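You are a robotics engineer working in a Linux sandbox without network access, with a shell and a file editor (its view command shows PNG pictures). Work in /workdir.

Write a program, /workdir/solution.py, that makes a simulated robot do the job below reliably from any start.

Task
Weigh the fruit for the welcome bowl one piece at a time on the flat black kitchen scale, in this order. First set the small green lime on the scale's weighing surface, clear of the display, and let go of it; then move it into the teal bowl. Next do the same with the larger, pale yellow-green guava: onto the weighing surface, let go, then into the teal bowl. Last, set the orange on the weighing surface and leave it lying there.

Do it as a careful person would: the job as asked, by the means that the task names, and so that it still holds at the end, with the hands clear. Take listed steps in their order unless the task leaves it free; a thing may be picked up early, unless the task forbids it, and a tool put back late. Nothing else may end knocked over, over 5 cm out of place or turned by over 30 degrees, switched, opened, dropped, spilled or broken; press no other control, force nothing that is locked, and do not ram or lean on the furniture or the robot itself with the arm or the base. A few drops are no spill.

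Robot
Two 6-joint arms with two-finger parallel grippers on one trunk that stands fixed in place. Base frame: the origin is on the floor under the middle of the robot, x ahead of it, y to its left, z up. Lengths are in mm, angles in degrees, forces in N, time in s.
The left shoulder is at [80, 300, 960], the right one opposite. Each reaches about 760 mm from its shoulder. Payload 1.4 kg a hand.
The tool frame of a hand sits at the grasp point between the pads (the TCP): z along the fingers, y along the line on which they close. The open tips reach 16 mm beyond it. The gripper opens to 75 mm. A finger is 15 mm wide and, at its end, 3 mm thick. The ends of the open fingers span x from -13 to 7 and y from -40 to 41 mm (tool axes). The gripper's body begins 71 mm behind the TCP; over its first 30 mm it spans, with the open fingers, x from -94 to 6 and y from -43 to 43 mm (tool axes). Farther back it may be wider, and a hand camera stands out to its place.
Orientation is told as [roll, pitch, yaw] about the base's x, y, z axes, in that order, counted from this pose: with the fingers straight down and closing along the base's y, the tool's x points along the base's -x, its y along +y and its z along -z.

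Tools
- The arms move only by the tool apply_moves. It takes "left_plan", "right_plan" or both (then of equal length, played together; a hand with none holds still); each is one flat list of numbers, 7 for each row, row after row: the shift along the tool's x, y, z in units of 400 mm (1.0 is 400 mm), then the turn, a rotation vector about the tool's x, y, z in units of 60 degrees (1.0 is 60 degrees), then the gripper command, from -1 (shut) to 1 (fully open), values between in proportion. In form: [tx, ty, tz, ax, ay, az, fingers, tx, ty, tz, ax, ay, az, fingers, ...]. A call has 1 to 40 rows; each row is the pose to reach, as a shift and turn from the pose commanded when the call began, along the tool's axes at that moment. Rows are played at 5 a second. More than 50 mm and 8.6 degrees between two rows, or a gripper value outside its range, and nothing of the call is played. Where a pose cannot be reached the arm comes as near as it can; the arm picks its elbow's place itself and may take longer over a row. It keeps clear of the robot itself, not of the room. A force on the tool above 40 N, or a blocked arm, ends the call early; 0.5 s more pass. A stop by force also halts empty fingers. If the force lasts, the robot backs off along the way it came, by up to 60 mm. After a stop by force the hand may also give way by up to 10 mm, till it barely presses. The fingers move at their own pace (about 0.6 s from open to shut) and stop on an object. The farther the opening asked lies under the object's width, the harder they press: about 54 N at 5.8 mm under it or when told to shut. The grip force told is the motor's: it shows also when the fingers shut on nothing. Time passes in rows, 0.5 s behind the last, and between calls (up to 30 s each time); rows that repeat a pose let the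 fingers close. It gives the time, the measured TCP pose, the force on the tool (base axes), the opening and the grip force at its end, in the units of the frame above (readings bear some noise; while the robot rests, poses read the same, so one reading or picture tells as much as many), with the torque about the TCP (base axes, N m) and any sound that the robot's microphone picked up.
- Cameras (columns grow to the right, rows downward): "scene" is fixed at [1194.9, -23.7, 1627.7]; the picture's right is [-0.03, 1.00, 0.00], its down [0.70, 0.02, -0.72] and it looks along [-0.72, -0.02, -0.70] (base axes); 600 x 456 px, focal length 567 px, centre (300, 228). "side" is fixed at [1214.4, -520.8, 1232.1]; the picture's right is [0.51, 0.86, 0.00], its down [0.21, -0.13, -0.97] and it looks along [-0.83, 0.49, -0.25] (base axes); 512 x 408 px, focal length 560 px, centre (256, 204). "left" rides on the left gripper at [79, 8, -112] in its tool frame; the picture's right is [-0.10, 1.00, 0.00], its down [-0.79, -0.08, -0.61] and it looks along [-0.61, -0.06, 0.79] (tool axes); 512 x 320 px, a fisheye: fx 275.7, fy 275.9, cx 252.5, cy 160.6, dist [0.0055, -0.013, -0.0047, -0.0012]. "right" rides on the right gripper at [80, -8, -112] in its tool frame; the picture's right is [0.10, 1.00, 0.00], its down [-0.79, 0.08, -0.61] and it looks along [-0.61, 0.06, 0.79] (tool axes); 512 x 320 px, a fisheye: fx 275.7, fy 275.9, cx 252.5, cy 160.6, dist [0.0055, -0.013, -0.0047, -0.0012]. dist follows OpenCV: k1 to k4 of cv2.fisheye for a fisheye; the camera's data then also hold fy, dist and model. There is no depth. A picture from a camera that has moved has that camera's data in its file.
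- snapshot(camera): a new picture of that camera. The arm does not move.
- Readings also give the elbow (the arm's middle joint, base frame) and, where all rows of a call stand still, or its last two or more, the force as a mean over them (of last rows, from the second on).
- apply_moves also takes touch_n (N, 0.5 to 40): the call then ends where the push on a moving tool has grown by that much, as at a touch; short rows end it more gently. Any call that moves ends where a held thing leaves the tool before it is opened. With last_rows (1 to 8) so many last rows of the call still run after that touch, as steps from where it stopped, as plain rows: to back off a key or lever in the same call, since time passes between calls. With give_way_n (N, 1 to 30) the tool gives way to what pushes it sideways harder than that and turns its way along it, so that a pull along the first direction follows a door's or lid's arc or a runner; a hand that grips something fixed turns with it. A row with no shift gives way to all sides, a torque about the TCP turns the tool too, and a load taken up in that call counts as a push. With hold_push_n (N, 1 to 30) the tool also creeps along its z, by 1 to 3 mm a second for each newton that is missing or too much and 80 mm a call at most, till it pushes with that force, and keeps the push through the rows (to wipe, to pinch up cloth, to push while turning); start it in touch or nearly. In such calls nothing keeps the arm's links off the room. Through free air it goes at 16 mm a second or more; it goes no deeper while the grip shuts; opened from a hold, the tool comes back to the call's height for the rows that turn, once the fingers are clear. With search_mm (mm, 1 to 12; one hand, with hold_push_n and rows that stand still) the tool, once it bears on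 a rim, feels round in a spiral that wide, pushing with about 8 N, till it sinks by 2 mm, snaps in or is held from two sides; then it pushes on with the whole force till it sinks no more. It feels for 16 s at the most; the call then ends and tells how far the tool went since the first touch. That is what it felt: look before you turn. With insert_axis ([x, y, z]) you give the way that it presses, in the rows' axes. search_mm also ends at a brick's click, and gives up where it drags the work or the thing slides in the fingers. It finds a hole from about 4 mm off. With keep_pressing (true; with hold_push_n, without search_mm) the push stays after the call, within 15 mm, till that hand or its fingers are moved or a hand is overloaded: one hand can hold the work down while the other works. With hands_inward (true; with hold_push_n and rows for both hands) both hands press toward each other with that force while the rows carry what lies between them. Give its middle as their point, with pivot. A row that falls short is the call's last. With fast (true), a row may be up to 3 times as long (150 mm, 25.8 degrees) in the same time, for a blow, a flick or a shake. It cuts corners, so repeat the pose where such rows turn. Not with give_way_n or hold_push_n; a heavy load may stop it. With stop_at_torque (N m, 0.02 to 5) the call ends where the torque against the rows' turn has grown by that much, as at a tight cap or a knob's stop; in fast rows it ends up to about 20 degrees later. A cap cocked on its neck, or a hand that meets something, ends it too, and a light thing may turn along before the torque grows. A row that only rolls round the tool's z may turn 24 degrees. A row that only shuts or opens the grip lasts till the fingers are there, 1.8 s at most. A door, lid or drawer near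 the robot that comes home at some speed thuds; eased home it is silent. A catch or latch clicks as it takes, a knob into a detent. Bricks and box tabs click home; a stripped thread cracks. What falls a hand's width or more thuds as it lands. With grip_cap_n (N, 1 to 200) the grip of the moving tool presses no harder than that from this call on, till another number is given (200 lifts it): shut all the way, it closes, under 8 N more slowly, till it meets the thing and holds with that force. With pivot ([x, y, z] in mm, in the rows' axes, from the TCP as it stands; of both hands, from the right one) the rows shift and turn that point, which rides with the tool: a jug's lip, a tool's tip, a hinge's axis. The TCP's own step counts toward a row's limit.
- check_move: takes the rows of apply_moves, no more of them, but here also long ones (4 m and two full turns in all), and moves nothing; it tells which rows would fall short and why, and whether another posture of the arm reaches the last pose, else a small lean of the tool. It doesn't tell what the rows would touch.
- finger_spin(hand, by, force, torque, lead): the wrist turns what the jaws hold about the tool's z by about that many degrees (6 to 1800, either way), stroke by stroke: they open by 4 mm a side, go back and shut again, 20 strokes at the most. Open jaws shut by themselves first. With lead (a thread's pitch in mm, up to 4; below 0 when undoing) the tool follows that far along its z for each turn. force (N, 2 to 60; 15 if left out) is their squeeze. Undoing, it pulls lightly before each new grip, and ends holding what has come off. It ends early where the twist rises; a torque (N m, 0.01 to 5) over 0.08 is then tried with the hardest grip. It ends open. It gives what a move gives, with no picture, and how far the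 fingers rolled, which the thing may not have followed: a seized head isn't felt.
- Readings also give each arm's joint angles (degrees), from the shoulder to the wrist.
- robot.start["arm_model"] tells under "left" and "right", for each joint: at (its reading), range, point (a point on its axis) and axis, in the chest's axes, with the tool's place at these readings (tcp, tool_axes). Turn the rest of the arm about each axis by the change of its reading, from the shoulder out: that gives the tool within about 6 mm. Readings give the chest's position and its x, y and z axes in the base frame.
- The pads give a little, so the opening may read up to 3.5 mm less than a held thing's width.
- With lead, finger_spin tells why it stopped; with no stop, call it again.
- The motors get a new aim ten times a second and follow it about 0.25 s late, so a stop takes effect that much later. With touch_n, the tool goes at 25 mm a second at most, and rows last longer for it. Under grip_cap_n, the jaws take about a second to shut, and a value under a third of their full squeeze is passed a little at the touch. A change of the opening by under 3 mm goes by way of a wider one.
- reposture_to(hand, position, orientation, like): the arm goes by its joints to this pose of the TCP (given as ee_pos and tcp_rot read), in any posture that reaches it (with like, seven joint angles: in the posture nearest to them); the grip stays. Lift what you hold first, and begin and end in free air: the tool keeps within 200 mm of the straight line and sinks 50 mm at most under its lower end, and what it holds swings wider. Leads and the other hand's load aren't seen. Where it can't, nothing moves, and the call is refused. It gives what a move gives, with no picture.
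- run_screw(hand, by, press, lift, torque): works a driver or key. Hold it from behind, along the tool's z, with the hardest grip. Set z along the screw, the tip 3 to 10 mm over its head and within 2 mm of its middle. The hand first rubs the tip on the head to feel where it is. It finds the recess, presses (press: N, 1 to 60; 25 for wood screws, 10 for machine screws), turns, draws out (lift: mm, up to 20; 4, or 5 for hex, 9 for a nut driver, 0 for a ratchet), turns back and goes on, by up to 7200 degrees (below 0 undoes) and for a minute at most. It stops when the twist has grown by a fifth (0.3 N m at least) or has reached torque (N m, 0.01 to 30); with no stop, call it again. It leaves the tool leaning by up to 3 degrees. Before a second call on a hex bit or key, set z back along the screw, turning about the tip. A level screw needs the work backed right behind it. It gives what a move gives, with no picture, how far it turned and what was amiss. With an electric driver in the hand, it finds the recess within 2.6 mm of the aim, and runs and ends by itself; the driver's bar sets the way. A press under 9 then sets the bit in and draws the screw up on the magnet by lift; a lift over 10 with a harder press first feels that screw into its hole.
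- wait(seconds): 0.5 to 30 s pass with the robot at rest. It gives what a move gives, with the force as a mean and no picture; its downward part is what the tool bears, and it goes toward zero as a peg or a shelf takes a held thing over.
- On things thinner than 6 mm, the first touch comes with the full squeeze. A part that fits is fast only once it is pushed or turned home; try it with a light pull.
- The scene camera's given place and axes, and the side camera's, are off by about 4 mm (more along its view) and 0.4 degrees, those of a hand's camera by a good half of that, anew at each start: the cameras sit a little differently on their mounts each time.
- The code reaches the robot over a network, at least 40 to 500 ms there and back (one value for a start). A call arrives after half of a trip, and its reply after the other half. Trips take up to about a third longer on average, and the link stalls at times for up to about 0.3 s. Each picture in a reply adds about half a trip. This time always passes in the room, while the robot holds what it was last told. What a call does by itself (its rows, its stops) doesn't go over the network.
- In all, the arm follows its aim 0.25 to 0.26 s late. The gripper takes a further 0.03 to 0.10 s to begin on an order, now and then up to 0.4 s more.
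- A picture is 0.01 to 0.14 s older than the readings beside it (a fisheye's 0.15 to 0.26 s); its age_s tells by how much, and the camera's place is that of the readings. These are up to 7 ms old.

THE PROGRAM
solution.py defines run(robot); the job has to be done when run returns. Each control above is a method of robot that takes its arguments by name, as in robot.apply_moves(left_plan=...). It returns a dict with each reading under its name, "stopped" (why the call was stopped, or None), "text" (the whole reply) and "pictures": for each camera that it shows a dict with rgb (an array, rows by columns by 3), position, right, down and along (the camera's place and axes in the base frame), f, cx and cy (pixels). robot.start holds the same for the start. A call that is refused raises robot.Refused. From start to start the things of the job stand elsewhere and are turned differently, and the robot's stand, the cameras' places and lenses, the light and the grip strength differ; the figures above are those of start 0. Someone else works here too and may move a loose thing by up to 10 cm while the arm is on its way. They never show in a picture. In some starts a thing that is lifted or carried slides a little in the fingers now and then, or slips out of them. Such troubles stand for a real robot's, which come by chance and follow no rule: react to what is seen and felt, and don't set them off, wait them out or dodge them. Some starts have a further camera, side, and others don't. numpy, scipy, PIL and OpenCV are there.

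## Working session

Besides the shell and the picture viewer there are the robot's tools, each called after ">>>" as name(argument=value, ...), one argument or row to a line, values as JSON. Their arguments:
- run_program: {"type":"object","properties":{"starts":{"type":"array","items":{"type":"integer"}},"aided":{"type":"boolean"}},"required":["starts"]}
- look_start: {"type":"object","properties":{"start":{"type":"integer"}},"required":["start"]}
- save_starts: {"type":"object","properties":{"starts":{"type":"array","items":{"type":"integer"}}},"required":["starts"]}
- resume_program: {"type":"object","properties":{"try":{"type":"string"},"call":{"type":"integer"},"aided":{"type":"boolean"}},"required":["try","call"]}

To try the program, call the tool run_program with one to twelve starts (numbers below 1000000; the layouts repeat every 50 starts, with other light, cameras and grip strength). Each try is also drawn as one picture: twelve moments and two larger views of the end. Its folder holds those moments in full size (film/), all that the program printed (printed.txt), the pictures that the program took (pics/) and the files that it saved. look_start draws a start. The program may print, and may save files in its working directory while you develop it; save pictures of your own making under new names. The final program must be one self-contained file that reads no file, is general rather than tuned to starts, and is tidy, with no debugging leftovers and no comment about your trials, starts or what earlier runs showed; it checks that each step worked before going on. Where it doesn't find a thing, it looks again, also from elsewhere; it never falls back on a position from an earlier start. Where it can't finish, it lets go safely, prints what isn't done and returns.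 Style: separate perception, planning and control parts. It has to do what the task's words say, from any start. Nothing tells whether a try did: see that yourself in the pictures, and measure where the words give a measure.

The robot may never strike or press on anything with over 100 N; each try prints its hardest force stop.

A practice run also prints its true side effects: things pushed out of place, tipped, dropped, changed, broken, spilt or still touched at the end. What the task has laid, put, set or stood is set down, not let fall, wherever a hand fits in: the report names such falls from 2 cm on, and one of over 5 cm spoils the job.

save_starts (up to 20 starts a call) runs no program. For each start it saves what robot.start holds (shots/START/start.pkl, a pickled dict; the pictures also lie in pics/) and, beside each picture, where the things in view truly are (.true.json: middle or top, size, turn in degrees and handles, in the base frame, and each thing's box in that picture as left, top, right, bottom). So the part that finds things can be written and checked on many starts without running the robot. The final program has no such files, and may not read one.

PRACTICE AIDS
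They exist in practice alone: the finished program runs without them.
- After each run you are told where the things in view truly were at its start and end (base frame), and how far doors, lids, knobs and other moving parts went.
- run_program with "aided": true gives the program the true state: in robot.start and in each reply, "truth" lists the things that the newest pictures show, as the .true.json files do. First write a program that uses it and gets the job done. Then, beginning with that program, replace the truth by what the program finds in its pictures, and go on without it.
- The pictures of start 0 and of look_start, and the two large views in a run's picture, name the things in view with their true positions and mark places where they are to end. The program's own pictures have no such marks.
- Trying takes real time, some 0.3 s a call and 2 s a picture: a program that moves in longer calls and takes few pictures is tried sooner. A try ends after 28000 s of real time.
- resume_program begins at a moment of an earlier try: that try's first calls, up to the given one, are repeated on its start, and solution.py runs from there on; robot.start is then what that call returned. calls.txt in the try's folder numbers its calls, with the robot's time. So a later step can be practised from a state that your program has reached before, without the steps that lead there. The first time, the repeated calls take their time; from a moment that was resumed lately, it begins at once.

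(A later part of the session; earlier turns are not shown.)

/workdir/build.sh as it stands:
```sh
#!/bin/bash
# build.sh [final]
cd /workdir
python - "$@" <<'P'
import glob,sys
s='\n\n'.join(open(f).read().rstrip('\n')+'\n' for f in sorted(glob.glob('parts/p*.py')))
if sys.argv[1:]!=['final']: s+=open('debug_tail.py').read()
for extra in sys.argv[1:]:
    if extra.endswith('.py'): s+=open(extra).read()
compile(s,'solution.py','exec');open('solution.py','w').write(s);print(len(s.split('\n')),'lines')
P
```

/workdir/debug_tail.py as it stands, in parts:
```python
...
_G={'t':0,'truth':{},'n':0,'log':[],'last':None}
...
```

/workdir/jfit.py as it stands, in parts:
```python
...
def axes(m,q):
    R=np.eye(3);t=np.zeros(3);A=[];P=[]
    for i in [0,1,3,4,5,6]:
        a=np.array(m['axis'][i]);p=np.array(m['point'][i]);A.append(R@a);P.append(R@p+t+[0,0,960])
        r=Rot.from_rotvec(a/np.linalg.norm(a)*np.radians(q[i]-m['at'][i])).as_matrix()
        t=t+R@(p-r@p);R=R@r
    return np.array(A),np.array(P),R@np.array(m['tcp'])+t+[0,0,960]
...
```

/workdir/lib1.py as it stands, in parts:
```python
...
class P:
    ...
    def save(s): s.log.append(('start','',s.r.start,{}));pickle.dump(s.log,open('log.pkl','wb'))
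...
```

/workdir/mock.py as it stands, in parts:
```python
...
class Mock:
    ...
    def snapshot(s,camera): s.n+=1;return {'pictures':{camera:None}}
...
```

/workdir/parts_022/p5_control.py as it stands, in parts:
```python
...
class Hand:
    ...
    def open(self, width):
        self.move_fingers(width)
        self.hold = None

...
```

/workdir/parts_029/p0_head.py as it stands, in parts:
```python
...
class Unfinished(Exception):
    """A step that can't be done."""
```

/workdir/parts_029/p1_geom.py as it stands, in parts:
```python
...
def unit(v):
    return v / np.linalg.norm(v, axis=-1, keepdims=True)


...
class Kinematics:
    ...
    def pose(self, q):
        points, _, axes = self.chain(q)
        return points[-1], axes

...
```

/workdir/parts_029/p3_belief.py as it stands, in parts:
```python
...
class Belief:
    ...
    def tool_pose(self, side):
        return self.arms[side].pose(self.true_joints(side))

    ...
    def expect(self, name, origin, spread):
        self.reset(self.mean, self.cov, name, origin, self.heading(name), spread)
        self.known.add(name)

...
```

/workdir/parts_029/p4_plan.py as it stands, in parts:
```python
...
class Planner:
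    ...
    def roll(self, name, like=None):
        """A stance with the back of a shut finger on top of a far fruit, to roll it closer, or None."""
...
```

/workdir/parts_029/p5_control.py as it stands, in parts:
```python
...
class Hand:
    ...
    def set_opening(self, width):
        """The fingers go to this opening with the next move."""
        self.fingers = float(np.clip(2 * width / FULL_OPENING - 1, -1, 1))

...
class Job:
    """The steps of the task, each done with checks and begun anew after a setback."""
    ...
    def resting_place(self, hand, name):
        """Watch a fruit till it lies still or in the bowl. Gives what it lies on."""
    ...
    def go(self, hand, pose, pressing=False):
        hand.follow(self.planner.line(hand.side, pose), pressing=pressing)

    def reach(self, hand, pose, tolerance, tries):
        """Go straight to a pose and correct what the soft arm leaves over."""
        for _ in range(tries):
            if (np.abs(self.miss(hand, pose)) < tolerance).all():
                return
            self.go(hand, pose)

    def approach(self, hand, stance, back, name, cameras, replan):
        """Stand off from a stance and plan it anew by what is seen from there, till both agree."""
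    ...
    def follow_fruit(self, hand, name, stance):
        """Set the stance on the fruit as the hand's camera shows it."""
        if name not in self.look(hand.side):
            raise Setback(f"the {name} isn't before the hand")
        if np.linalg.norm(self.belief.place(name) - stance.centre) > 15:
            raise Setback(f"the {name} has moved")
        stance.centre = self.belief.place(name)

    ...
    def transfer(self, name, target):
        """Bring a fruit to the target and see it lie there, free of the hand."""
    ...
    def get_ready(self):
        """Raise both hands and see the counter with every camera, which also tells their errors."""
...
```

```bash
cd /workdir && ls runs/029_start46/film; cat debug_tail.py; cat parts/p3_belief.py
```

```text
00_0s.png
01_23s.png
02_58s.png
03_77s.png
04_111s.png
05_126s.png
06_157s.png
07_210s.png
08_261s.png
09_327s.png
10_454s.png
11_520s.png


# ---------------------------------------------------------------- DEBUG (not in the final file)
import pickle as _pk, time as _tm, functools as _ft
np.set_printoptions(suppress=True, linewidth=200, precision=1)
_TN={'lime':'lime','guava':'guava','orange':'orange','bowl':'welcome fruit bowl','scale':'kitchen scale','bottle':'body lotion bottle'}
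_G={'t':0,'truth':{},'n':0,'log':[],'last':None}
_logf=open('log.txt','w')
def _p(*a): print('%6.1f'%_G['t'],*a,file=_logf,flush=True)
class _R:
    def __init__(s,r): s._r=r;s.start=r.start;s.Refused=r.Refused
    def __getattr__(s,k):
        f=getattr(s._r,k)
        def g(**kw):
            t0=_tm.time();r=f(**kw);_G['n']+=1;kk=k+kw.get('camera','');_G.setdefault('T',{}).setdefault(kk,[]).append(_tm.time()-t0)
            if 'time_s' in r: _G['t']=r['time_s']
            if r.get('truth'): _G['truth']={o['name']:o for o in r['truth']}
            if k!='snapshot':
                _G['last']=r
                for l in r['text'].split('\n'):
                    if not l.startswith(('left_','right_','time_s','chest','stops so far')) and 'joints allow' not in l: _p('   #%d text:'%_G['n'],l[:230])
            return r
        return g
def _wrap(cls,name,pre=None,post=None):
    f=getattr(cls,name)
    def g(*a,**k):
        if pre: pre(*a,**k)
        try: r=f(*a,**k)
        except Setback as e:
            if not getattr(e,'told',0): e.told=1;_p('SETBACK',e);print('setback at %.0f s: %s'%(_G['t'],str(e)[:90]))
            raise
        if post: post(r,*a,**k)
        return r
    setattr(cls,name,g)
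def _st(st,b):
    if st is None: return 'NONE'
    k=b.arms[st.side];q=k.solve(*st.pose(0))
    return '%s at %s tilt%.0f yaw%.0f roll%.0f bend%.0f off%s way%s c%.0f'%(st.side,st.centre,np.arccos(-st.axes[2,2])/DEG,q[4]/DEG,q[5]/DEG,(q[2]-k.straight)/DEG,st.offset,st.way,st.cost)
def _learned(S,b,view,names):
    im=np.clip(view.rgb*255,0,255).astype(np.uint8).copy()
    im[view.hidden>0]=im[view.hidden>0]//4*3+np.array([0,0,60],np.uint8)
    for s in S.values():
        fr=b.frames(view,b.mean)[s.kind];r=unit(fr[0]+s.points@fr[1].T-view.position);n=s.normals@view.axes.T
        for u in view.project(view.position+r-n*(r*n).sum(1)[:,None]): cv2.circle(im,tuple(int(round(x)) for x in u),1,(255,0,255),-1)
    cv2.putText(im,'#%d %s %.0fs'%(_G['n'],view.name,_G['t']),(4,18),0,.6,(255,255,0),2)
    cv2.imwrite('v%03d.jpg'%_G['n'],im[...,::-1])
    T=_G['truth']
    _p('  #%d look'%_G['n'],view.name,' '.join(n+('*' if n in S else '')+(str((b.place(n)-T[_TN[n]]['centre']).round().astype(int)[:3 if n in FRUITS else 2].tolist()).replace(' ','') if _TN[n] in T else str(b.place(n).round().astype(int)[:2].tolist()).replace(' ','')) for n in names if n in b.known))
_wrap(Belief,'learn',post=_learned)
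_wrap(Job,'transfer',pre=lambda j,*a:(_p('==== TRANSFER',*a),a[1]=='counter' and print('aside at %.0f s'%_G['t'])))
_wrap(Job,'pick',pre=lambda j,*a:_p('== pick',*a))
_wrap(Job,'put',pre=lambda j,h,t:_p('== put',t,h.hold.offset))
_wrap(Job,'find',pre=lambda j,*a:_p(' find',*a))
_wrap(Job,'recover',pre=lambda j:_p('== recover'))
_wrap(Job,'roll_closer',pre=lambda j,n,st:(_p('== roll',n),print('roll at %.0f s'%_G['t'])))
_wrap(Job,'misplaced',post=lambda r,j:_p('== misplaced',r))
def _keep(j,cam,pic):
    import copy
    _G.setdefault('looks',[]).append((_G['n'],cam,{k:v for k,v in pic.items() if k!='rgb'},copy.deepcopy({k:v for k,v in j.belief.__dict__.items() if k!='arms'}),{s:h.hold and dict(h.hold.__dict__) for s,h in j.hands.items()},_G['truth']))
_wrap(Job,'take_in',pre=_keep)
_wrap(Hand,'play',post=lambda r,h,aims:_G.setdefault('moves',[]).append((_G['n'],h.side,aims.copy(),h.belief.joints[h.side].copy(),h.hold and h.hold.name,_G['last'][h.side+'_wrist_force'],h.width,_G['last'][h.side+'_gripper_force'])))
_wrap(Job,'resting_place',post=lambda r,j,h,n:_p(' rests on',r,j.belief.place(n)))
_wrap(Job,'approach',pre=lambda j,h,st,*a:_p(' stance',_st(st,j.belief)),post=lambda st,j,*a:_p(' STANCE',_st(st,j.belief)))
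_wrap(Job,'reach',post=lambda r,j,h,pose,*a,**k:_p('  #%d reached, miss'%_G['n'],j.miss(h,pose),'F',_G['last'][h.side+'_wrist_force'],'w',h.width))
_wrap(Hand,'follow',post=lambda r,h,path,*a,**k:_p('   #%d moved %.0f miss'%(_G['n'],np.linalg.norm(np.subtract(*h.arm.pose(path[[0,-1]])[0]))),h.arm.pose(path[-1])[0]-h.belief.tool_pose(h.side)[0],'lag',(h.belief.joints[h.side]-h.aim)/DEG,'w%.1f'%h.width,'PRESS' if k.get('pressing') else ''))
_wrap(Hand,'shut_on',post=lambda r,h,n:_p('  #%d shut'%_G['n'],h.width,_G['last'][h.side+'_gripper_force']))
_wrap(Hand,'let_go',post=lambda r,h,w:_p('  #%d open'%_G['n'],h.width))
_run=run
def run(robot):
    t=_tm.time();c=_tm.process_time()
    try: _run(_R(robot))
    finally: _pk.dump({k:_G.get(k) for k in ('looks','moves')}|{'start':{k:(v if k!='pictures' else {c:{a:b for a,b in p.items() if a!='rgb'} for c,p in v.items()}) for k,v in robot.start.items()}},open('trace.pkl','wb'));_p({k:(len(v),round(sum(v))) for k,v in _G['T'].items()});print('robot time %.0f s, real %.0f s, cpu %.0f s, calls %d'%(_G['t'],_tm.time()-t,_tm.process_time()-c,_G['n']))
# ======================================================================================
# Perception: what is known of the things, the cameras and the arms
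# ======================================================================================

THINGS = ("scale", "bowl", "bottle", *FRUITS)


class Belief:
    """A Kalman filter over the places of the things and the errors of cameras and joints."""

    JOINT_ERROR = np.array([1.2, 3.0, 4.5, 4.0, 3.0, 3.0]) * DEG
    JOINT_FLEX = np.array([0.7, 0.7, 0.7]) * DEG
    JOINT_PLAY = np.array([0.2, 0.3, 0.4, 0.4, 0.3, 0.3]) * DEG
    SIZE_DOUBT = 0.9         # of a round fruit's radius as a picture shows it
    MOVED_AT_MOST = 170.0    # a known thing isn't sought farther than this from its place
    SURPRISE = 16.0          # chi squared from which a thing counts as moved
    SOLID_SUPPORT = 0.45     # the share of its outline that must show for that
    GRAZING = 27 * DEG       # seen from lower than this, only a fruit close by can be told to have moved
    CLOSE_BY = 300.0

    def __init__(self, start):
        self.arms = {side: Kinematics(start, side) for side in SIDES}
        spreads = {name: [4.0] * 3 + [0.4 * DEG] * 3 for name in ("scene", "side")}
        spreads.update({name: [300.0, 300.0, 0.3, 1.0] for name in THINGS})
        self.mounts, self.joints, self.openings = {}, {}, {}
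        for side in SIDES:
            spreads[side] = np.r_[self.JOINT_ERROR, self.JOINT_FLEX, self.JOINT_PLAY]
            spreads[side + " mount"] = [2.5] * 3 + [0.25 * DEG] * 3
            tcp, axes = read_pose(start, side)
            view = View(side, start["pictures"][side])
            self.mounts[side] = (view.position - tcp) @ axes, axes.T @ view.axes
            self.joints[side] = self.arms[side].read(start)
            self.openings[side] = start[side + "_grip_width"]
        ends = np.cumsum([len(s) for s in spreads.values()])
        self.slots = {name: np.arange(end - len(s), end) for (name, s), end in zip(spreads.items(), ends)}
        self.mean = np.zeros(ends[-1])
        self.cov = np.diag(np.concatenate(list(spreads.values())) ** 2)
        self.known = set()
        self.gains = {}
        self.finger_sightings = dict.fromkeys(SIDES, 0)
        for side in SIDES:
            self.expect_true_fingertips(side)

    # ---- the arms

    def expect_true_fingertips(self, side):
        """The joints' errors largely cancel at the fingertips in everyday postures."""
        slots = self.slots[side][:6]
        for posture in ([0, 10, 110, 60, 0, 0], [0, 30, 75, 50, 0, 0]):
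            q = np.array(posture) * DEG
            slopes = np.zeros((3, len(self.mean)))
            slopes[:, slots] = self.arms[side].jacobian(q, self.arms[side].pose(q)[0])[:3] / 9.0
            self.mean, self.cov, _ = self.condition(self.mean, self.cov, slopes, np.zeros(3))

    def joint_error(self, side, q, mean=None):
        """What the true joint angles have beyond the motors' readings q."""
        values = (self.mean if mean is None else mean)[self.slots[side]]
        slopes = np.sin(np.cumsum(q[..., 1:4], -1) - [0, self.arms[side].straight, 0])
        loads = slopes @ np.array([[0.55, 0, 0], [0.35, 0.75, 0], [0.1, 0.25, 1.0]])
        error = values[:6] + values[9:] + np.zeros_like(q)
        error[..., 1:4] += values[6:9] * (loads - 0.5)
        return error

    def true_joints(self, side, q=None):
        q = self.joints[side] if q is None else q
        return q + self.joint_error(side, q)

    def motor_joints(self, side, q):
        return q - self.joint_error(side, q - self.joint_error(side, q))

    def tool_pose(self, side):
        return self.arms[side].pose(self.true_joints(side))

    def note_reading(self, reply):
        for side in SIDES:
            q = self.arms[side].read(reply)
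            kept = np.exp(-np.abs(q - self.joints[side]).max() / (10 * DEG))
            play = self.slots[side][9:]
            self.mean[play] *= kept
            self.cov[play, :] *= kept
            self.cov[:, play] *= kept
            self.cov[play, play] += (1 - kept ** 2) * self.JOINT_PLAY ** 2
            self.joints[side], self.openings[side] = q, reply[side + "_grip_width"]

    def seen_tool(self, view, mean):
        """The true pose of the hand that took a picture."""
        side, arm = view.name, self.arms[view.name]
        axes = view.given[1] @ self.mounts[side][1].T
        tcp = view.given[0] - axes @ self.mounts[side][0]
        q = self.joints[side]
        (read, true), (read_axes, true_axes) = arm.pose(np.stack([q, q + self.joint_error(side, q, mean)]))
        correction = true_axes @ read_axes.T
        return true + correction @ (tcp - read), correction @ axes

    def frames(self, view, mean):
        """Origin and axes of the camera and of everything that it may show."""
        frames = {name: (mean[self.slots[name][:3]], turn(2, mean[self.slots[name][3]])) for name in THINGS}
        if view.name in SIDES:
            tcp, axes = frames["fingers"] = self.seen_tool(view, mean)
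            error, (place, mount) = mean[self.slots[view.name + " mount"]], self.mounts[view.name]
            frames["camera"] = tcp + axes @ (place + error[:3]), axes @ spin(error[3:]) @ mount
        else:
            error = mean[self.slots[view.name]]
            frames["camera"] = view.given[0] + error[:3], spin(error[3:]) @ view.given[1]
        return frames

    # ---- the things

    def place(self, name):
        return self.mean[self.slots[name][:3]].copy()

    def heading(self, name):
        return self.mean[self.slots[name][3]]

    def on_scale(self, point):
        """A point's x and y in the scale's frame."""
        return ((point - self.place("scale")) @ turn(2, self.heading("scale")))[..., :2]

    def carrier(self, point):
        """What a fruit at this point lies on."""
        if "bowl" in self.known and np.linalg.norm((point - self.place("bowl"))[:2]) < BOWL_INSIDE:
            return "bowl"
        if "scale" in self.known and (np.abs(self.on_scale(point)) < SCALE_HALF).all():
            return "scale"
        return "counter"

    def rest_height(self, name, point):
        """Height of a thing's origin when it rests at this point, and how well that is known."""
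        if name not in FRUITS:
            return COUNTER_Z, 0.3
        fruit, carrier = FRUITS[name], self.carrier(point)
        if carrier == "bowl":
            return COUNTER_Z + height_in_bowl(name, np.linalg.norm((point - self.place("bowl"))[:2])), 4.0
        return COUNTER_Z + fruit.height + (SCALE_HEIGHT if carrier == "scale" else 0), fruit.roundness + 0.2

    def reset(self, mean, cov, name, origin, heading, spread):
        """Begin anew with a thing, at rest near this place."""
        slots = self.slots[name]
        height, height_spread = self.rest_height(name, origin)
        mean[slots] = [origin[0], origin[1], height, heading]
        cov[slots, :] = cov[:, slots] = 0
        cov[slots, slots] = np.array([spread, spread, height_spread, 0.3]) ** 2

    def expect(self, name, origin, spread):
        self.reset(self.mean, self.cov, name, origin, self.heading(name), spread)
        self.known.add(name)

    def loosen(self, name, spread):
        slots = self.slots[name][:2]
        self.cov[slots, slots] += spread ** 2

    # ---- learning from a picture

    @staticmethod
    def condition(mean, cov, slopes, misses):
        """The Kalman update for misses of unit noise, and how surprising they were."""
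        spread = slopes @ cov @ slopes.T + np.eye(len(misses))
        gain = np.linalg.solve(spread, slopes @ cov).T
        cov = cov - gain @ slopes @ cov
        return mean - gain @ misses, (cov + cov.T) / 2, misses @ np.linalg.solve(spread, misses)

    def misses(self, view, sightings, mean):
        frames = self.frames(view, mean)
        position, camera = frames["camera"]
        out = []
        for s in sightings:
            origin, axes = frames[s.kind]
            rays = unit(origin + s.points @ axes.T - position) @ camera
            independent = min(1.0, (20 if s.kind == "scale" else 10) * np.sqrt(s.support) / len(rays))
            weights = np.sqrt(independent) / s.sigma
            miss = (rays * s.normals).sum(1) * weights
            if s.kind in FRUITS:
                size_doubt = max(self.SIZE_DOUBT, FRUITS[s.kind].roundness)
                by_size = weights * size_doubt / np.linalg.norm(s.origin - view.position)
                miss -= unit(by_size) * (unit(by_size) @ miss) * (1 - 1 / np.sqrt(1 + by_size @ by_size))
            out.append(miss)
        return np.concatenate(out)

    def suppose(self, view, sightings, shifted):
        """The filter after these sightings if the shifted things have moved, and its surprise."""
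        prior, cov = self.mean.copy(), self.cov.copy()
        for s in sightings:
            if s.kind in shifted:
                self.reset(prior, cov, s.kind, s.origin, np.arctan2(s.axes[1, 0], s.axes[0, 0]), 150.0)
        blocks = [view.name, view.name + " mount"] + [s.kind for s in sightings]
        slots = np.concatenate([self.slots[name] for name in blocks if name in self.slots])
        mean = prior
        for _ in range(2):
            misses = self.misses(view, sightings, mean)
            slopes = np.zeros((len(misses), len(mean)))
            for k in slots:
                nudged = mean.copy()
                nudged[k] += 1e-5
                slopes[:, k] = (self.misses(view, sightings, nudged) - misses) / 1e-5
            mean, new_cov, surprise = self.condition(prior, cov, slopes, misses + slopes @ (prior - mean))
        return mean, new_cov, surprise

    def prepare_view(self, name, picture):
        view = View(name, picture)
        view.position, view.axes = self.frames(view, self.mean)["camera"]
        if name in SIDES:
            tcp, axes = self.seen_tool(view, self.mean)
            for shape in hand_silhouettes(self.openings[name]):
                pixels = view.project(tcp + along_polygon(shape, 200) @ axes.T)
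                cv2.fillPoly(view.hidden, [pixels.round().astype(np.int32)], 1)
            view.hidden = cv2.dilate(view.hidden, np.ones((7, 7), np.uint8))
        for side in SIDES:
            if side != name:
                view.hide(*self.arms[side].balls(self.true_joints(side), self.openings[side])[:2], slack=8)
        self.gains[name] = view.balance(self.gains.get(name, np.ones(3)))
        return view

    def guesses(self, view, name):
        """Rough poses at which a picture may show a thing, with how far to search in pixels."""
        if name in ("scale", "bowl"):
            return [(place, turn(2, heading), 10) for place, heading in search_flat(view, name)]
        radius, lift = (FRUITS[name].radius, 0) if name in FRUITS else (CAP_RADIUS, CAP_HEIGHT)
        guesses = []
        for ray, size in colour_blobs(view, name):
            by_size = radius / np.sin(size)
            height = COUNTER_Z + (radius + 8 if name in FRUITS else lift)
            by_height = (height - view.position[2]) / ray[2] if ray[2] < -0.2 else np.inf
            distances = [by_height] if 0.8 < by_size / by_height < 2.0 else []
            if abs(view.position[2] + by_size * ray[2] - height) < 25 and view.name in SIDES:
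                distances.append(by_size)
            for distance in distances:
                centre = view.position + distance * ray
                if WORK_X[0] < centre[0] < WORK_X[1] and WORK_Y[0] < centre[1] < WORK_Y[1]:
                    reach = int(np.clip(0.5 * radius / distance * view.f, 4, 16))
                    guesses.append((centre - lift * UP, np.eye(3), reach))
        return guesses[:8]

    @staticmethod
    def convincing(view, s):
        """How sure a sighting is, from its outline and from the colour inside it."""
        if s.kind == "bottle":
            shoulder = view.project(ball_outline(s.origin + UP * 68, view.position, 9.0, 16))
            white = (view.sample(view.sat, shoulder) < 0.36) & (view.sample(view.val, shoulder) > 0.5)
            return s.support * s.agreement * (white.mean() > 0.4)
        if s.kind not in FRUITS:
            return s.support * s.agreement
        fruit = FRUITS[s.kind]
        middle = s.origin + UP * fruit.radius * 0.2
        points = np.vstack([ball_outline(middle, view.position, fruit.radius * k, 16) for k in (0.25, 0.5, 0.7)])
        pixels = view.project(points)
        pixels = pixels[view.shows(pixels) & ~view.screened(points, s.kind)]
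        if len(pixels) < 10:
            return 0.0
        hue, sat = np.median(view.sample(view.hue, pixels)), np.percentile(view.sample(view.sat, pixels), 70)
        return s.support * s.agreement * (fruit.hues[0] < hue < fruit.hues[1] and sat > fruit.saturation)

    def sight(self, view, name, expected):
        """The best sighting of a thing in a picture, or None. It is sought first at the expected pose."""
        slack = 8.0 if view.name in SIDES else 3.0
        found = []
        if expected is not None:
            s = fit_outline(view, name, *expected, 8, slack)
            if s is not None and self.convincing(view, s) > 0.16:
                found.append((self.convincing(view, s) + 0.25, s))
        lookalikes = name == "bottle" and name in self.known and view.name in SIDES
        if not lookalikes and (not found or found[0][1].agreement < 0.75):
            needed = 0.3 if name in FRUITS or name not in self.known else 0.45
            for origin, axes, reach in self.guesses(view, name):
                s = fit_outline(view, name, origin, axes, reach, slack)
                if s is not None and self.convincing(view, s) > needed:
                    if name not in self.known or np.linalg.norm(s.origin - self.place(name)) < self.MOVED_AT_MOST:
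                        found.append((self.convincing(view, s), s))
        for _, s in sorted(found, key=lambda pair: -pair[0]):
            if self.suppose(view, [s], {name})[2] < 30:
                return s
        return None

    def is_solid(self, view, s):
        from_above = unit(view.position - s.origin)[2] > np.sin(self.GRAZING)
        close_fruit = s.kind in FRUITS and np.linalg.norm(view.position - s.origin) < self.CLOSE_BY
        return s.support >= self.SOLID_SUPPORT and (from_above or close_fruit)

    def explain(self, view, sightings):
        """The filter after these sightings and those that it took in. As few things as will do are taken
        to have moved, and only on good evidence."""
        seen = {s.kind for s in sightings} & set(THINGS)
        shifted = seen - self.known
        best = self.suppose(view, sightings, shifted)
        floor = self.suppose(view, sightings, seen)[2]
        while best[2] > floor + self.SURPRISE:
            options = {name: self.suppose(view, sightings, shifted | {name}) for name in seen - shifted}
            name = min(options, key=lambda name: options[name][2])
            if options[name][2] > best[2] - self.SURPRISE:
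                break
            if not any(s.kind == name and self.is_solid(view, s) for s in sightings):
                rest = [s for s in sightings if s.kind != name]
                return self.explain(view, rest) if rest else (self.mean, self.cov, [])
            best = options[name]
            shifted.add(name)
        return best[0], best[1], sightings

    def learn(self, view, names):
        """Take in a picture. Gives the sightings by name."""
        fingers = []
        if view.name in SIDES and self.openings[view.name] > 74 and self.finger_sightings[view.name] < 3:
            s = fit_outline(view, "fingers", *self.seen_tool(view, self.mean), 10, 60.0)
            if s is not None and s.support > 0.6:
                self.finger_sightings[view.name] += 1
                fingers.append(s)
        mean, cov, seen = self.mean, self.cov, {}
        for _ in range(2):
            frames, placed = self.frames(view, mean), (self.known | set(seen)) & set(names)
            view.screens = {name: frames[name][0] for name in placed - {"scale"}}
            sightings = [self.sight(view, name, frames[name] if name in placed else None) for name in names]
            sightings = [s for s in sightings if s is not None] + fingers
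            if not sightings:
                return {}
            mean, cov, sightings = self.explain(view, sightings)
            seen = {s.kind: s for s in sightings if s.kind in THINGS}
            before = view.position, view.axes
            view.position, view.axes = self.frames(view, mean)["camera"]
            if np.linalg.norm(view.position - before[0]) < 4 and np.abs(view.axes - before[1]).max() < 0.7 * DEG:
                break
        riders = {name: self.carrier(self.place(name)) for name in self.known & set(FRUITS) & set(names) - set(seen)}
        before, self.mean, self.cov = self.mean, mean, cov
        for name, carrier in riders.items():
            if carrier in seen:
                shift = self.place(carrier) - before[self.slots[carrier][:3]]
                if np.linalg.norm(shift) > 15:
                    self.expect(name, before[self.slots[name][:3]] + shift, 15.0)
        self.known |= set(seen)
        return seen


def hand_silhouettes(opening):
    """Polygons in the tool frame that cover the hand in its own camera's picture."""
    finger = np.array([[7, 0, 16], [7, 3, 16], [7, 6.5, -13], [10, 20, -53], [13, 21, -68], [-80, 21, -68],
                       [-80, 0, -68], [-44, 0, -31], [-29, 0, -9], [-7, 0, 17]], float) + [0, opening / 2, 0]
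    body = np.array([[14, 62, -68], [14, -62, -68], [-10, -62, -125], [-10, 62, -125]], float)
    inner = finger[[0, 9, 8, 7, 6, 4]]
    face = np.vstack([finger[:5], [[14, opening / 2, -68]]])
    return [part * [1, sign, 1] for part in (inner, face) for sign in (1, -1)] + [body]
```

```bash
cd /workdir && python3 - <<'P'
from PIL import Image
fs=['07_210s','08_261s','09_327s','10_454s']
ims=[Image.open(f'runs/029_start46/film/{f}.png') for f in fs]
print(ims[0].size)
W,H=ims[0].size
out=Image.new('RGB',(1400,900))
for k,im in enumerate(ims):
    c=im.crop((int(W*.05),int(H*.25),int(W*.55),int(H*.68))).resize((700,450),Image.LANCZOS)
    out.paste(c,(k%2*700,k//2*450))
out.save('view/a.png')
P
```

```text
(640, 400)
```

View /workdir/view/a.png

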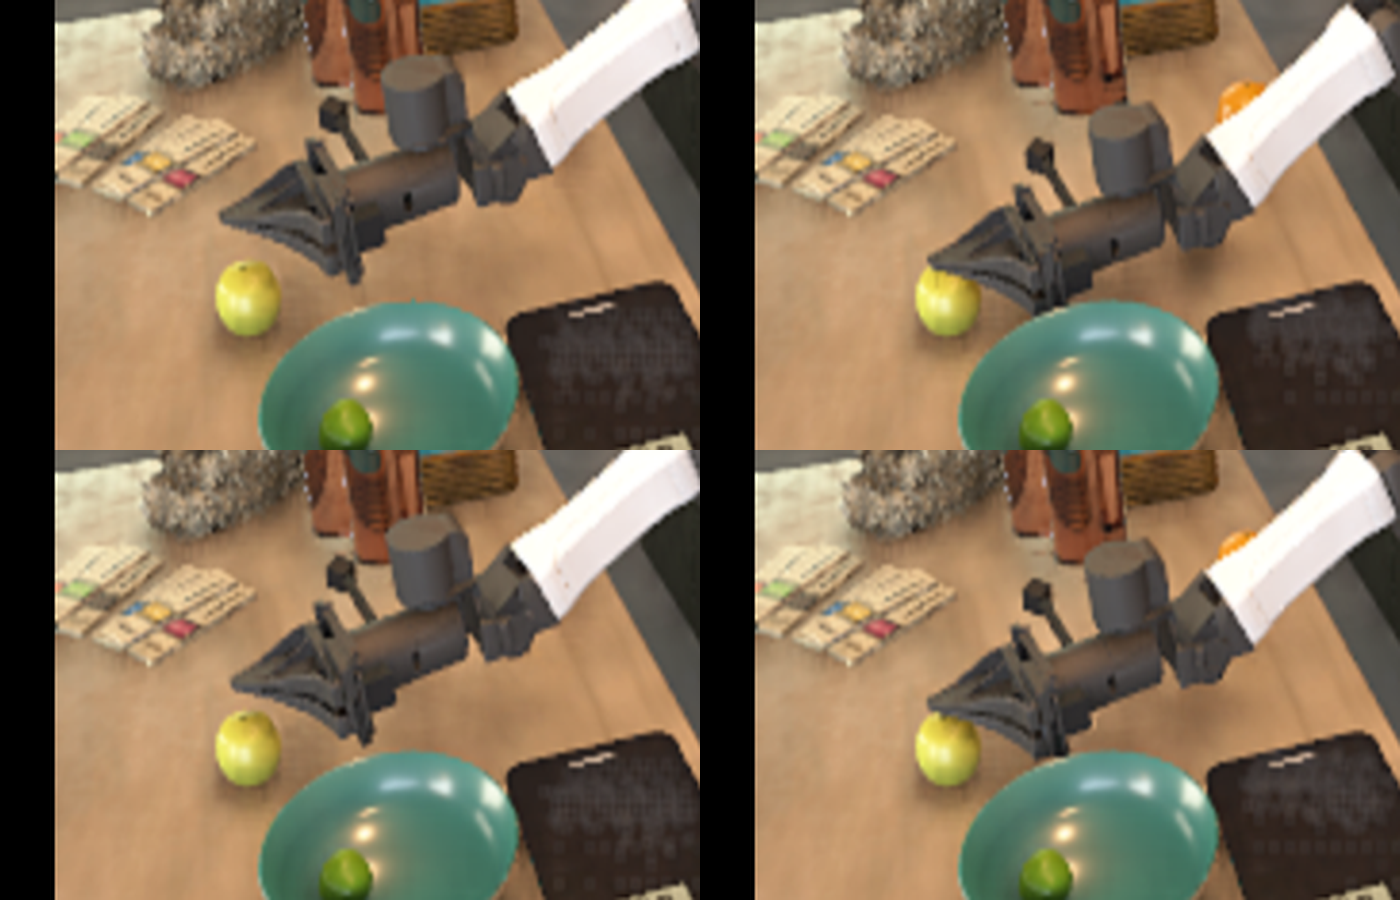

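```bash
cd /workdir && cat > roll_test.py <<'P'


# ---- experiment: how a far guava follows the finger
def _truth(job,tag,hand):
    job.robot.snapshot(camera='scene')
    g=np.array(_G['truth']['guava']['centre'],float);tcp,ax=job.belief.tool_pose(hand.side)
    print('%-8s guava %s tcp %s tip-over-centre %.1f F %s'%(tag,g,tcp,(tcp+16*ax[:,2]-g)@unit(ax[:,2]*[1,1,0]),_G['last'][hand.side+'_wrist_force']))
def _roll(self,name,stance):
    hand, back = self.hands[stance.side], self.planner.ROLL_STAND_OFF
    hand.set_opening(0.0)
    stance = self.approach(hand, stance, back, name, [hand.side], lambda like: self.planner.roll(name, like))
    self.reach(hand, stance.pose(14), [2.5, 5, 3], tries=3)
    self.follow_fruit(hand, name, stance)
    self.reach(hand, stance.pose(14), [2.5, 5, 3], tries=2)
    _truth(self,'over',hand)
    self.go(hand, stance.pose(-self.ROLL_PRESS), pressing=True)
    _truth(self,'press',hand)
    c0=stance.centre.copy();d=unit(stance.axes[:, 2] * [1, 1, 0])
    _G['rolls']=_G.get('rolls',0)+1
    total=[20,36,52,52][min(_G['rolls']-1,3)]
    for s in np.arange(total,0,-8)[::-1]:
        stance.centre=c0-s*d
        self.go(hand, stance.pose(-self.ROLL_PRESS), pressing=True)
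        _truth(self,'s=%d'%s,hand)
    self.belief.expect(name, c0-total*d/2, 12.0)
    self.go(hand, stance.pose(back))
    _truth(self,'lifted',hand)
    self.resting_place(hand, name)
    _truth(self,'rest',hand)
    if _G['rolls']>=3: raise Unfinished('test over')
Job.roll_closer=_roll
def _co(self):
    self.get_ready();self.transfer('guava','scale');raise Unfinished('test over')
Job.carry_out=_co
P
./build.sh roll_test.py
```

```text
1786 lines
```

>>> run_program(
  starts=[46,268807],
  aided=true,
)

```text
start 46: the program ran to its end; ended at 204 s after 115 calls; force stops 0; side effects: none; picture: runs/030_start46/film.png
truly, at the start (base frame, mm): lime middle [540.0, 169.0, 893.0], turned 8.0 degrees; kitchen scale pan top [521.0, -38.0, 893.0], turned 180.0 degrees; welcome fruit bowl middle [721.0, -20.0, 906.0], turned -10.0 degrees; guava middle [828.0, -216.0, 904.0], turned -161.0 degrees; orange middle [506.0, -290.0, 909.0], turned 89.0 degrees; kitchen scale tare button middle [466.0, 66.0, 894.0], slid to -0.0 (shut 0.0, open 2.0); body lotion bottle middle [620.0, 180.0, 930.0], turned 75.0 degrees; kitchen scale middle [521.0, -20.0, 884.0], turned 180.0 degrees; rose wine bottle middle [648.0, -522.0, 1036.0], turned 122.0 degrees; gift basket middle [721.0, 400.0, 897.0], turned 94.0 degrees
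truly, at the end (base frame, mm): lime middle [540.0, 169.0, 893.0], turned 8.0 degrees; kitchen scale pan top [521.0, -38.0, 893.0], turned 180.0 degrees; welcome fruit bowl middle [721.0, -20.0, 906.0], turned -10.0 degrees; guava middle [793.0, -222.0, 902.0], turned -143.0 degrees; orange middle [483.0, -398.0, 909.0], turned 75.0 degrees; kitchen scale tare button middle [466.0, 66.0, 894.0], slid to -0.0 (shut 0.0, open 2.0); body lotion bottle middle [620.0, 180.0, 930.0], turned 75.0 degrees; kitchen scale middle [521.0, -20.0, 884.0], turned 180.0 degrees; rose wine bottle middle [648.0, -522.0, 1036.0], turned 122.0 degrees; gift basket middle [721.0, 400.0, 897.0], turned 94.0 degrees
truly, parts that move: kitchen scale tare button slides from 0 (shut) to 2 (open) mm: -0 at the start, -0 to -0 on the way, -0 at the end; bottle drawer slides from 0 (shut) to 425 (open) mm: 0 at the start, 0 to 0 on the way, 0 at the end; gadget top drawer slides from 0 (shut) to 425 (open) mm: 0 at the start, 0 to 0 on the way, 0 at the end
217.  905.] tcp [ 813.9 -224.   938.3] tip-over-centre 10.5 F [8.3, 1.0, -1.3]
lifted   guava [ 813. -219.  904.] tcp [ 813.  -224.9  966.1] tip-over-centre 14.7 F [4.9, 0.6, -2.7]
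rest     guava [ 813. -219.  904.] tcp [ 813.  -224.9  964.3] tip-over-centre 14.7 F [4.2, 0.4, -1.9]
over     guava [ 813. -219.  904.] tcp [ 829.7 -218.4  948.3] tip-over-centre 32.4 F [0.8, -0.7, 2.4]
press    guava [ 813. -218.  904.] tcp [ 830.6 -219.8  941.1] tip-over-centre 32.8 F [-7.1, -2.3, 3.9]
s=4      guava [ 811. -219.  904.] tcp [ 827.5 -220.2  942.7] tip-over-centre 31.9 F [8.4, 1.4, -1.8]
s=12     guava [ 812. -219.  904.] tcp [ 818.9 -221.8  939.8] tip-over-centre 22.2 F [9.3, 1.0, -2.2]
s=20     guava [ 813. -219.  904.] tcp [ 811.4 -223.7  937.8] tip-over-centre 13.4 F [-2.7, 0.2, 0.5]
s=28     guava [ 813. -219.  904.] tcp [ 803.8 -224.8  936.9] tip-over-centre 5.7 F [8.3, 1.5, -1.7]
s=36     guava [ 816. -218.  905.] tcp [ 795.9 -226.1  933.2] tip-over-centre -5.4 F [7.6, 2.0, -0.4]
lifted   guava [ 813. -219.  904.] tcp [ 794.8 -228.2  967.5] tip-over-centre -3.8 F [1.8, 0.2, -1.6]
rest     guava [ 813. -219.  904.] tcp [ 794.6 -228.2  967.5] tip-over-centre -4.0 F [1.8, 0.4, -2.6]
over     guava [ 813. -219.  904.] tcp [ 830.2 -221.5  946.5] tip-over-centre 32.3 F [0.1, 0.3, -0.1]
press    guava [ 813. -219.  904.] tcp [ 830.3 -221.3  941.5] tip-over-centre 32.4 F [-9.5, -0.4, 3.2]
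s=4      guava [ 811. -219.  904.] tcp [ 826.4 -222.8  942.7] tip-over-centre 30.2 F [16.1, 3.0, -2.7]
s=12     guava [ 812. -219.  904.] tcp [ 818.4 -223.9  939.1] tip-over-centre 21.2 F [8.9, 2.2, -1.6]
s=20     guava [ 808. -219.  905.] tcp [ 811.3 -225.2  939.3] tip-over-centre 17.9 F [8.1, 2.1, -1.3]
s=28     guava [ 804. -220.  905.] tcp [ 803.7 -226.3  939.3] tip-over-centre 14.3 F [7.2, 1.1, -1.3]
s=36     guava [ 800. -221.  905.] tcp [ 795.7 -228.   938.4] tip-over-centre 10.3 F [7.5, 1.3, -2.2]
s=44     guava [ 792. -222.  902.] tcp [ 787.5 -230.3  934.3] tip-over-centre 9.9 F [5.4, 0.5, -1.3]
s=52     guava [ 793. -222.  902.] tcp [ 779.5 -232.4  933.3] tip-over-centre 0.6 F [6.1, 0.8, -2.2]
lifted   guava [ 793. -222.  902.] tcp [ 778.6 -232.4  968.5] tip-over-centre -0.2 F [0.6, 0.3, -2.9]
rest     guava [ 793. -222.  902.] tcp [ 778.7 -232.5  971.6] tip-over-centre -0.2 F [1.4, -0.6, -3.6]
Stopped: test over.
Not done: lime to the scale, lime to the bowl, guava to the scale, guava to the bowl, orange to the scale
robot time 204 s, real 464 s, cpu 25 s, calls 115

start 268807: the program ran to its end; ended at 125 s after 92 calls; force stops 0; side effects: none; picture: runs/030_start268807/film.png
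truly, at the start (base frame, mm): lime middle [478.0, 280.0, 893.0], turned -86.0 degrees; kitchen scale pan top [542.0, 12.0, 893.0], turned 180.0 degrees; welcome fruit bowl middle [742.0, 30.0, 906.0], turned -10.0 degrees; guava middle [828.0, -212.0, 904.0], turned -31.0 degrees; orange middle [444.0, -169.0, 909.0], turned 64.0 degrees; kitchen scale tare button middle [487.0, 116.0, 894.0], slid to -0.0 (shut 0.0, open 2.0); body lotion bottle middle [620.0, 230.0, 930.0], turned 75.0 degrees; kitchen scale middle [542.0, 30.0, 884.0], turned 180.0 degrees; rose wine bottle middle [648.0, -472.0, 1036.0], turned 122.0 degrees
truly, at the end (base frame, mm): lime middle [478.0, 280.0, 893.0], turned -86.0 degrees; kitchen scale pan top [542.0, 12.0, 893.0], turned 180.0 degrees; welcome fruit bowl middle [742.0, 30.0, 906.0], turned -10.0 degrees; guava middle [819.0, -199.0, 904.0], turned -19.0 degrees; orange middle [444.0, -169.0, 909.0], turned 64.0 degrees; kitchen scale tare button middle [487.0, 116.0, 894.0], slid to -0.0 (shut 0.0, open 2.0); body lotion bottle middle [620.0, 230.0, 930.0], turned 75.0 degrees; kitchen scale middle [542.0, 30.0, 884.0], turned 180.0 degrees; rose wine bottle middle [648.0, -472.0, 1036.0], turned 122.0 degrees
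truly, parts that move: kitchen scale tare button slides from 0 (shut) to 2 (open) mm: -0 at the start, -0 to -0 on the way, -0 at the end; gadget top drawer slides from 0 (shut) to 425 (open) mm: 0 at the start, 0 to 0 on the way, 0 at the end; bottle drawer slides from 0 (shut) to 425 (open) mm: 0 at the start, 0 to 0 on the way, 0 at the end
.] tcp [ 810.  -209.2  937.1] tip-over-centre -3.0 F [8.6, 0.4, -1.5]
lifted   guava [ 828. -212.  904.] tcp [ 808.9 -209.6  968.8] tip-over-centre -3.0 F [5.1, -0.5, -1.7]
rest     guava [ 828. -212.  904.] tcp [ 808.8 -209.3  968.9] tip-over-centre -3.2 F [3.9, 0.6, -1.8]
over     guava [ 828. -212.  904.] tcp [ 829.6 -209.5  948.8] tip-over-centre 17.7 F [-0.7, 0.8, 1.3]
press    guava [ 828. -212.  903.] tcp [ 829.1 -209.4  938.9] tip-over-centre 17.1 F [-4.7, -0.8, 2.3]
s=4      guava [ 826. -212.  904.] tcp [ 825.6 -209.8  939.7] tip-over-centre 15.6 F [9.6, 0.1, -1.3]
s=12     guava [ 822. -212.  905.] tcp [ 817.  -209.5  939.2] tip-over-centre 11.1 F [6.0, 0.9, -2.1]
s=20     guava [ 818. -212.  905.] tcp [ 809.1 -208.9  939.1] tip-over-centre 7.1 F [8.3, -0.1, -1.4]
s=28     guava [ 814. -212.  904.] tcp [ 801.1 -208.8  938.1] tip-over-centre 3.2 F [7.6, 1.0, -0.6]
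s=36     guava [ 809. -213.  905.] tcp [ 792.6 -209.3  937.4] tip-over-centre -0.4 F [12.5, 1.4, -2.7]
lifted   guava [ 818. -199.  904.] tcp [ 792.6 -209.4  967.9] tip-over-centre -9.6 F [1.5, -1.0, -2.1]
rest     guava [ 818. -199.  904.] tcp [ 792.5 -210.1  966.7] tip-over-centre -9.7 F [0.6, 0.7, -1.5]
over     guava [ 818. -199.  904.] tcp [ 826.6 -194.7  947.7] tip-over-centre 24.7 F [-9.1, -1.2, 1.8]
press    guava [ 819. -199.  904.] tcp [ 828.4 -196.2  940.2] tip-over-centre 25.5 F [-12.1, -1.6, 4.7]
s=4      guava [ 819. -199.  904.] tcp [ 825.2 -196.3  941.5] tip-over-centre 22.2 F [6.1, 0.7, -1.4]
s=12     guava [ 819. -199.  904.] tcp [ 817.4 -196.6  940.7] tip-over-centre 14.4 F [9.8, 0.8, -3.1]
s=20     guava [ 819. -199.  904.] tcp [ 810.2 -196.4  938.8] tip-over-centre 7.3 F [8.0, 0.1, -2.8]
s=28     guava [ 819. -199.  904.] tcp [ 802.6 -197.   938.7] tip-over-centre -0.4 F [8.4, 0.4, -3.3]
s=36     guava [ 819. -199.  904.] tcp [ 794.2 -197.1  936. ] tip-over-centre -8.8 F [5.7, 0.7, -1.6]
s=44     guava [ 819. -199.  904.] tcp [ 785.9 -197.2  933.3] tip-over-centre -17.0 F [6.9, 0.3, -2.0]
s=52     guava [ 819. -199.  904.] tcp [ 778.7 -197.8  935.3] tip-over-centre -24.3 F [6.7, -0.5, -2.8]
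lifted   guava [ 819. -199.  904.] tcp [ 777.7 -197.   982. ] tip-over-centre -25.3 F [7.2, -0.1, -2.0]
rest     guava [ 819. -199.  904.] tcp [ 776.7 -196.7  980.6] tip-over-centre -26.2 F [5.8, 1.2, -2.5]
Stopped: test over.
Not done: lime to the scale, lime to the bowl, guava to the scale, guava to the bowl, orange to the scale
robot time 124 s, real 324 s, cpu 17 s, calls 92
```

```bash
cd /workdir && cat runs/030_start46/printed.txt | head -16;  cat runs/030_start268807/printed.txt | head -10; grep -E "STANCE|PRESS" runs/030_start268807/log.txt | cut -c1-170 | sed 's/  */ /g'
```

```text
aside at 30 s
over     guava [ 828. -216.  904.] tcp [ 833.2 -221.   951.8] tip-over-centre 20.0 F [-6.5, -1.2, 1.0]
press    guava [ 828. -216.  904.] tcp [ 833.4 -220.3  938.3] tip-over-centre 20.3 F [-3.2, -0.2, 2.6]
s=4      guava [ 826. -216.  904.] tcp [ 829.3 -222.8  938.2] tip-over-centre 17.7 F [-6.2, -0.7, 0.1]
s=12     guava [ 822. -216.  905.] tcp [ 821.5 -222.6  938.4] tip-over-centre 14.0 F [5.0, 1.2, -0.7]
s=20     guava [ 818. -217.  905.] tcp [ 813.9 -224.   938.3] tip-over-centre 10.5 F [8.3, 1.0, -1.3]
lifted   guava [ 813. -219.  904.] tcp [ 813.  -224.9  966.1] tip-over-centre 14.7 F [4.9, 0.6, -2.7]
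rest     guava [ 813. -219.  904.] tcp [ 813.  -224.9  964.3] tip-over-centre 14.7 F [4.2, 0.4, -1.9]
over     guava [ 813. -219.  904.] tcp [ 829.7 -218.4  948.3] tip-over-centre 32.4 F [0.8, -0.7, 2.4]
press    guava [ 813. -218.  904.] tcp [ 830.6 -219.8  941.1] tip-over-centre 32.8 F [-7.1, -2.3, 3.9]
s=4      guava [ 811. -219.  904.] tcp [ 827.5 -220.2  942.7] tip-over-centre 31.9 F [8.4, 1.4, -1.8]
s=12     guava [ 812. -219.  904.] tcp [ 818.9 -221.8  939.8] tip-over-centre 22.2 F [9.3, 1.0, -2.2]
s=20     guava [ 813. -219.  904.] tcp [ 811.4 -223.7  937.8] tip-over-centre 13.4 F [-2.7, 0.2, 0.5]
s=28     guava [ 813. -219.  904.] tcp [ 803.8 -224.8  936.9] tip-over-centre 5.7 F [8.3, 1.5, -1.7]
s=36     guava [ 816. -218.  905.] tcp [ 795.9 -226.1  933.2] tip-over-centre -5.4 F [7.6, 2.0, -0.4]
lifted   guava [ 813. -219.  904.] tcp [ 794.8 -228.2  967.5] tip-over-centre -3.8 F [1.8, 0.2, -1.6]
over     guava [ 828. -212.  904.] tcp [ 827.6 -207.8  948.3] tip-over-centre 15.6 F [-7.6, 0.1, -0.5]
press    guava [ 828. -212.  904.] tcp [ 829.6 -210.1  939.1] tip-over-centre 17.6 F [-3.1, 0.5, 1.4]
s=4      guava [ 826. -212.  904.] tcp [ 825.5 -209.8  939.4] tip-over-centre 15.5 F [8.3, 0.3, -2.0]
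s=12     guava [ 827. -212.  904.] tcp [ 818.3 -210.1  938.9] tip-over-centre 7.4 F [9.0, 1.2, -1.5]
s=20     guava [ 829. -212.  904.] tcp [ 810.  -209.2  937.1] tip-over-centre -3.0 F [8.6, 0.4, -1.5]
lifted   guava [ 828. -212.  904.] tcp [ 808.9 -209.6  968.8] tip-over-centre -3.0 F [5.1, -0.5, -1.7]
rest     guava [ 828. -212.  904.] tcp [ 808.8 -209.3  968.9] tip-over-centre -3.2 F [3.9, 0.6, -1.8]
over     guava [ 828. -212.  904.] tcp [ 829.6 -209.5  948.8] tip-over-centre 17.7 F [-0.7, 0.8, 1.3]
press    guava [ 828. -212.  903.] tcp [ 829.1 -209.4  938.9] tip-over-centre 17.1 F [-4.7, -0.8, 2.3]
s=4      guava [ 826. -212.  904.] tcp [ 825.6 -209.8  939.7] tip-over-centre 15.6 F [9.6, 0.1, -1.3]
 38.4 STANCE right at [ 829.2 -212. 904.1] tilt88 yaw4 roll90 bend16 off[ -3. -33.1 1.5] way[0. 0. 1.] c56
 48.7 #24 moved 19 miss [-1.1 0.9 -9.8] lag [ 0.2 -0.8 -0.6 0.4 0.1 0.3] w0.1 PRESS
 50.6 #26 moved 11 miss [ -1. 0.5 -10.1] lag [ 0. 0.8 -0.8 -1. -0. 0.2] w0.1 PRESS
 52.5 #28 moved 14 miss [-1.8 0.7 -9.6] lag [-0.1 1.1 -1.3 -0.7 -0. 0.2] w0.1 PRESS
 54.4 #30 moved 14 miss [-1.5 -0.2 -7.8] lag [-0.1 0.8 -1. -0.4 -0. 0.3] w0.1 PRESS
 65.0 STANCE right at [ 828.1 -212.3 903.7] tilt88 yaw4 roll90 bend16 off[ -3. -33.1 0.3] way[0. 0. 1.] c53
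 70.4 #44 moved 20 miss [ 0.2 -0.2 -10.2] lag [ 0.1 -1.6 0.1 -0.7 0.3 -0. ] w0.1 PRESS
 72.3 #46 moved 11 miss [ -0.3 0.1 -10.9] lag [ 0.1 0.5 -0.9 -0.7 0.4 0.2] w0.1 PRESS
 74.2 #48 moved 14 miss [ 0.2 -0.3 -10.5] lag [-0. 0.7 -0.7 -1.3 0. 0.2] w0.1 PRESS
 76.1 #50 moved 13 miss [ 0.1 -0.9 -10.4] lag [-0.1 0.7 -0.8 -1.1 -0.2 0.3] w0.1 PRESS
 78.1 #52 moved 13 miss [ 0.1 -1. -9.3] lag [-0.1 0.8 -0.9 -0.9 -0.3 0.3] w0.1 PRESS
 80.0 #54 moved 12 miss [ 0.7 -0.7 -8.7] lag [-0.2 0.8 -0.6 -1.5 -0.3 0.2] w0.1 PRESS
 90.8 STANCE right at [ 818.8 -199.8 903.7] tilt88 yaw4 roll90 bend16 off[ -3. -33.1 -7.9] way[0. 0. 1.] c31
 96.1 #68 moved 19 miss [ -0.4 -0.2 -11.7] lag [ 0.1 -1.7 0.8 -1.1 -0.2 0.2] w0.1 PRESS
 98.0 #70 moved 13 miss [ -1.2 -0.1 -13. ] lag [ 0. 1. -0.6 -0.5 -0.1 0.3] w0.1 PRESS
 99.9 #72 moved 16 miss [ -1.4 0.1 -12.2] lag [-0.1 1. -0.4 -0.2 -0.3 0.1] w0.1 PRESS
 101.8 #74 moved 15 miss [ -2.2 -0.3 -10.3] lag [-0.1 1.3 -1. 0.3 -0.4 -0.2] w0.1 PRESS
 103.7 #76 moved 15 miss [ -2.6 0.1 -10.2] lag [-0.1 1.2 -0.9 0.3 -0.1 -0.1] w0.1 PRESS
 105.6 #78 moved 15 miss [-2.2 0.1 -7.5] lag [-0.1 1.2 -0.6 0.3 0.1 0. ] w0.1 PRESS
 107.5 #80 moved 13 miss [-1.9 -0. -4.8] lag [-0.2 1.4 -0.5 0.3 -0.1 0.1] w0.1 PRESS
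 109.4 #82 moved 11 miss [-2.7 0.4 -6.7] lag [-0.2 1.3 -0.7 0.5 -0.4 0.2] w0.1 PRESS
```

```bash
cd /workdir && ls runs/030_start268807/pics | grep png | tr '\n' ' '; ls runs/030_start268807/film; grep -n "snapshot" runs/030_start268807/calls.txt | tail -40 | tr '\n' ';'
```

```text
000_left.png 000_right.png 000_scene.png 000_side.png 007_right.png 010_right.png 014_left.png 017_left.png 018_scene.png 023_right.png 028_right.png 030_scene.png 032_scene.png 034_scene.png 036_scene.png 038_scene.png 040_scene.png 042_right.png 044_right.png 045_scene.png 047_right.png 050_right.png 051_scene.png 053_scene.png 055_scene.png 057_scene.png 059_scene.png 061_scene.png 063_scene.png 065_scene.png 067_right.png 069_right.png 070_scene.png 072_right.png 075_right.png 076_scene.png 078_scene.png 080_scene.png 082_scene.png 084_scene.png 086_scene.png 088_scene.png 090_scene.png 092_scene.png 094_scene.png 096_right.png 098_right.png 099_scene.png 00_0s.png
01_26s.png
02_38s.png
03_51s.png
04_57s.png
05_71s.png
06_76s.png
07_88s.png
08_96s.png
09_104s.png
10_110s.png
11_125s.png
14:14 26.7 s snapshot;17:17 38.6 s snapshot;21:21 44.5 s snapshot;23:23 47.0 s snapshot;25:25 48.9 s snapshot;27:27 50.8 s snapshot;29:29 52.7 s snapshot;31:31 54.6 s snapshot;33:33 57.0 s snapshot;35:35 59.1 s snapshot;37:37 61.7 s snapshot;38:38 62.6 s snapshot;40:40 65.2 s snapshot;42:42 68.0 s snapshot;43:43 68.7 s snapshot;45:45 70.6 s snapshot;47:47 72.5 s snapshot;49:49 74.4 s snapshot;51:51 76.4 s snapshot;53:53 78.3 s snapshot;55:55 80.2 s snapshot;57:57 82.5 s snapshot;59:59 84.6 s snapshot;61:61 87.2 s snapshot;62:62 88.0 s snapshot;64:64 91.0 s snapshot;66:66 93.6 s snapshot;67:67 94.4 s snapshot;69:69 96.3 s snapshot;71:71 98.2 s snapshot;73:73 100.1 s snapshot;75:75 102.0 s snapshot;77:77 103.9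 s snapshot;79:79 105.8 s snapshot;81:81 107.8 s snapshot;83:83 109.7 s snapshot;85:85 112.0 s snapshot;87:87 114.0 s snapshot;89:89 116.7 s snapshot;90:90 117.4 s snapshot;
```

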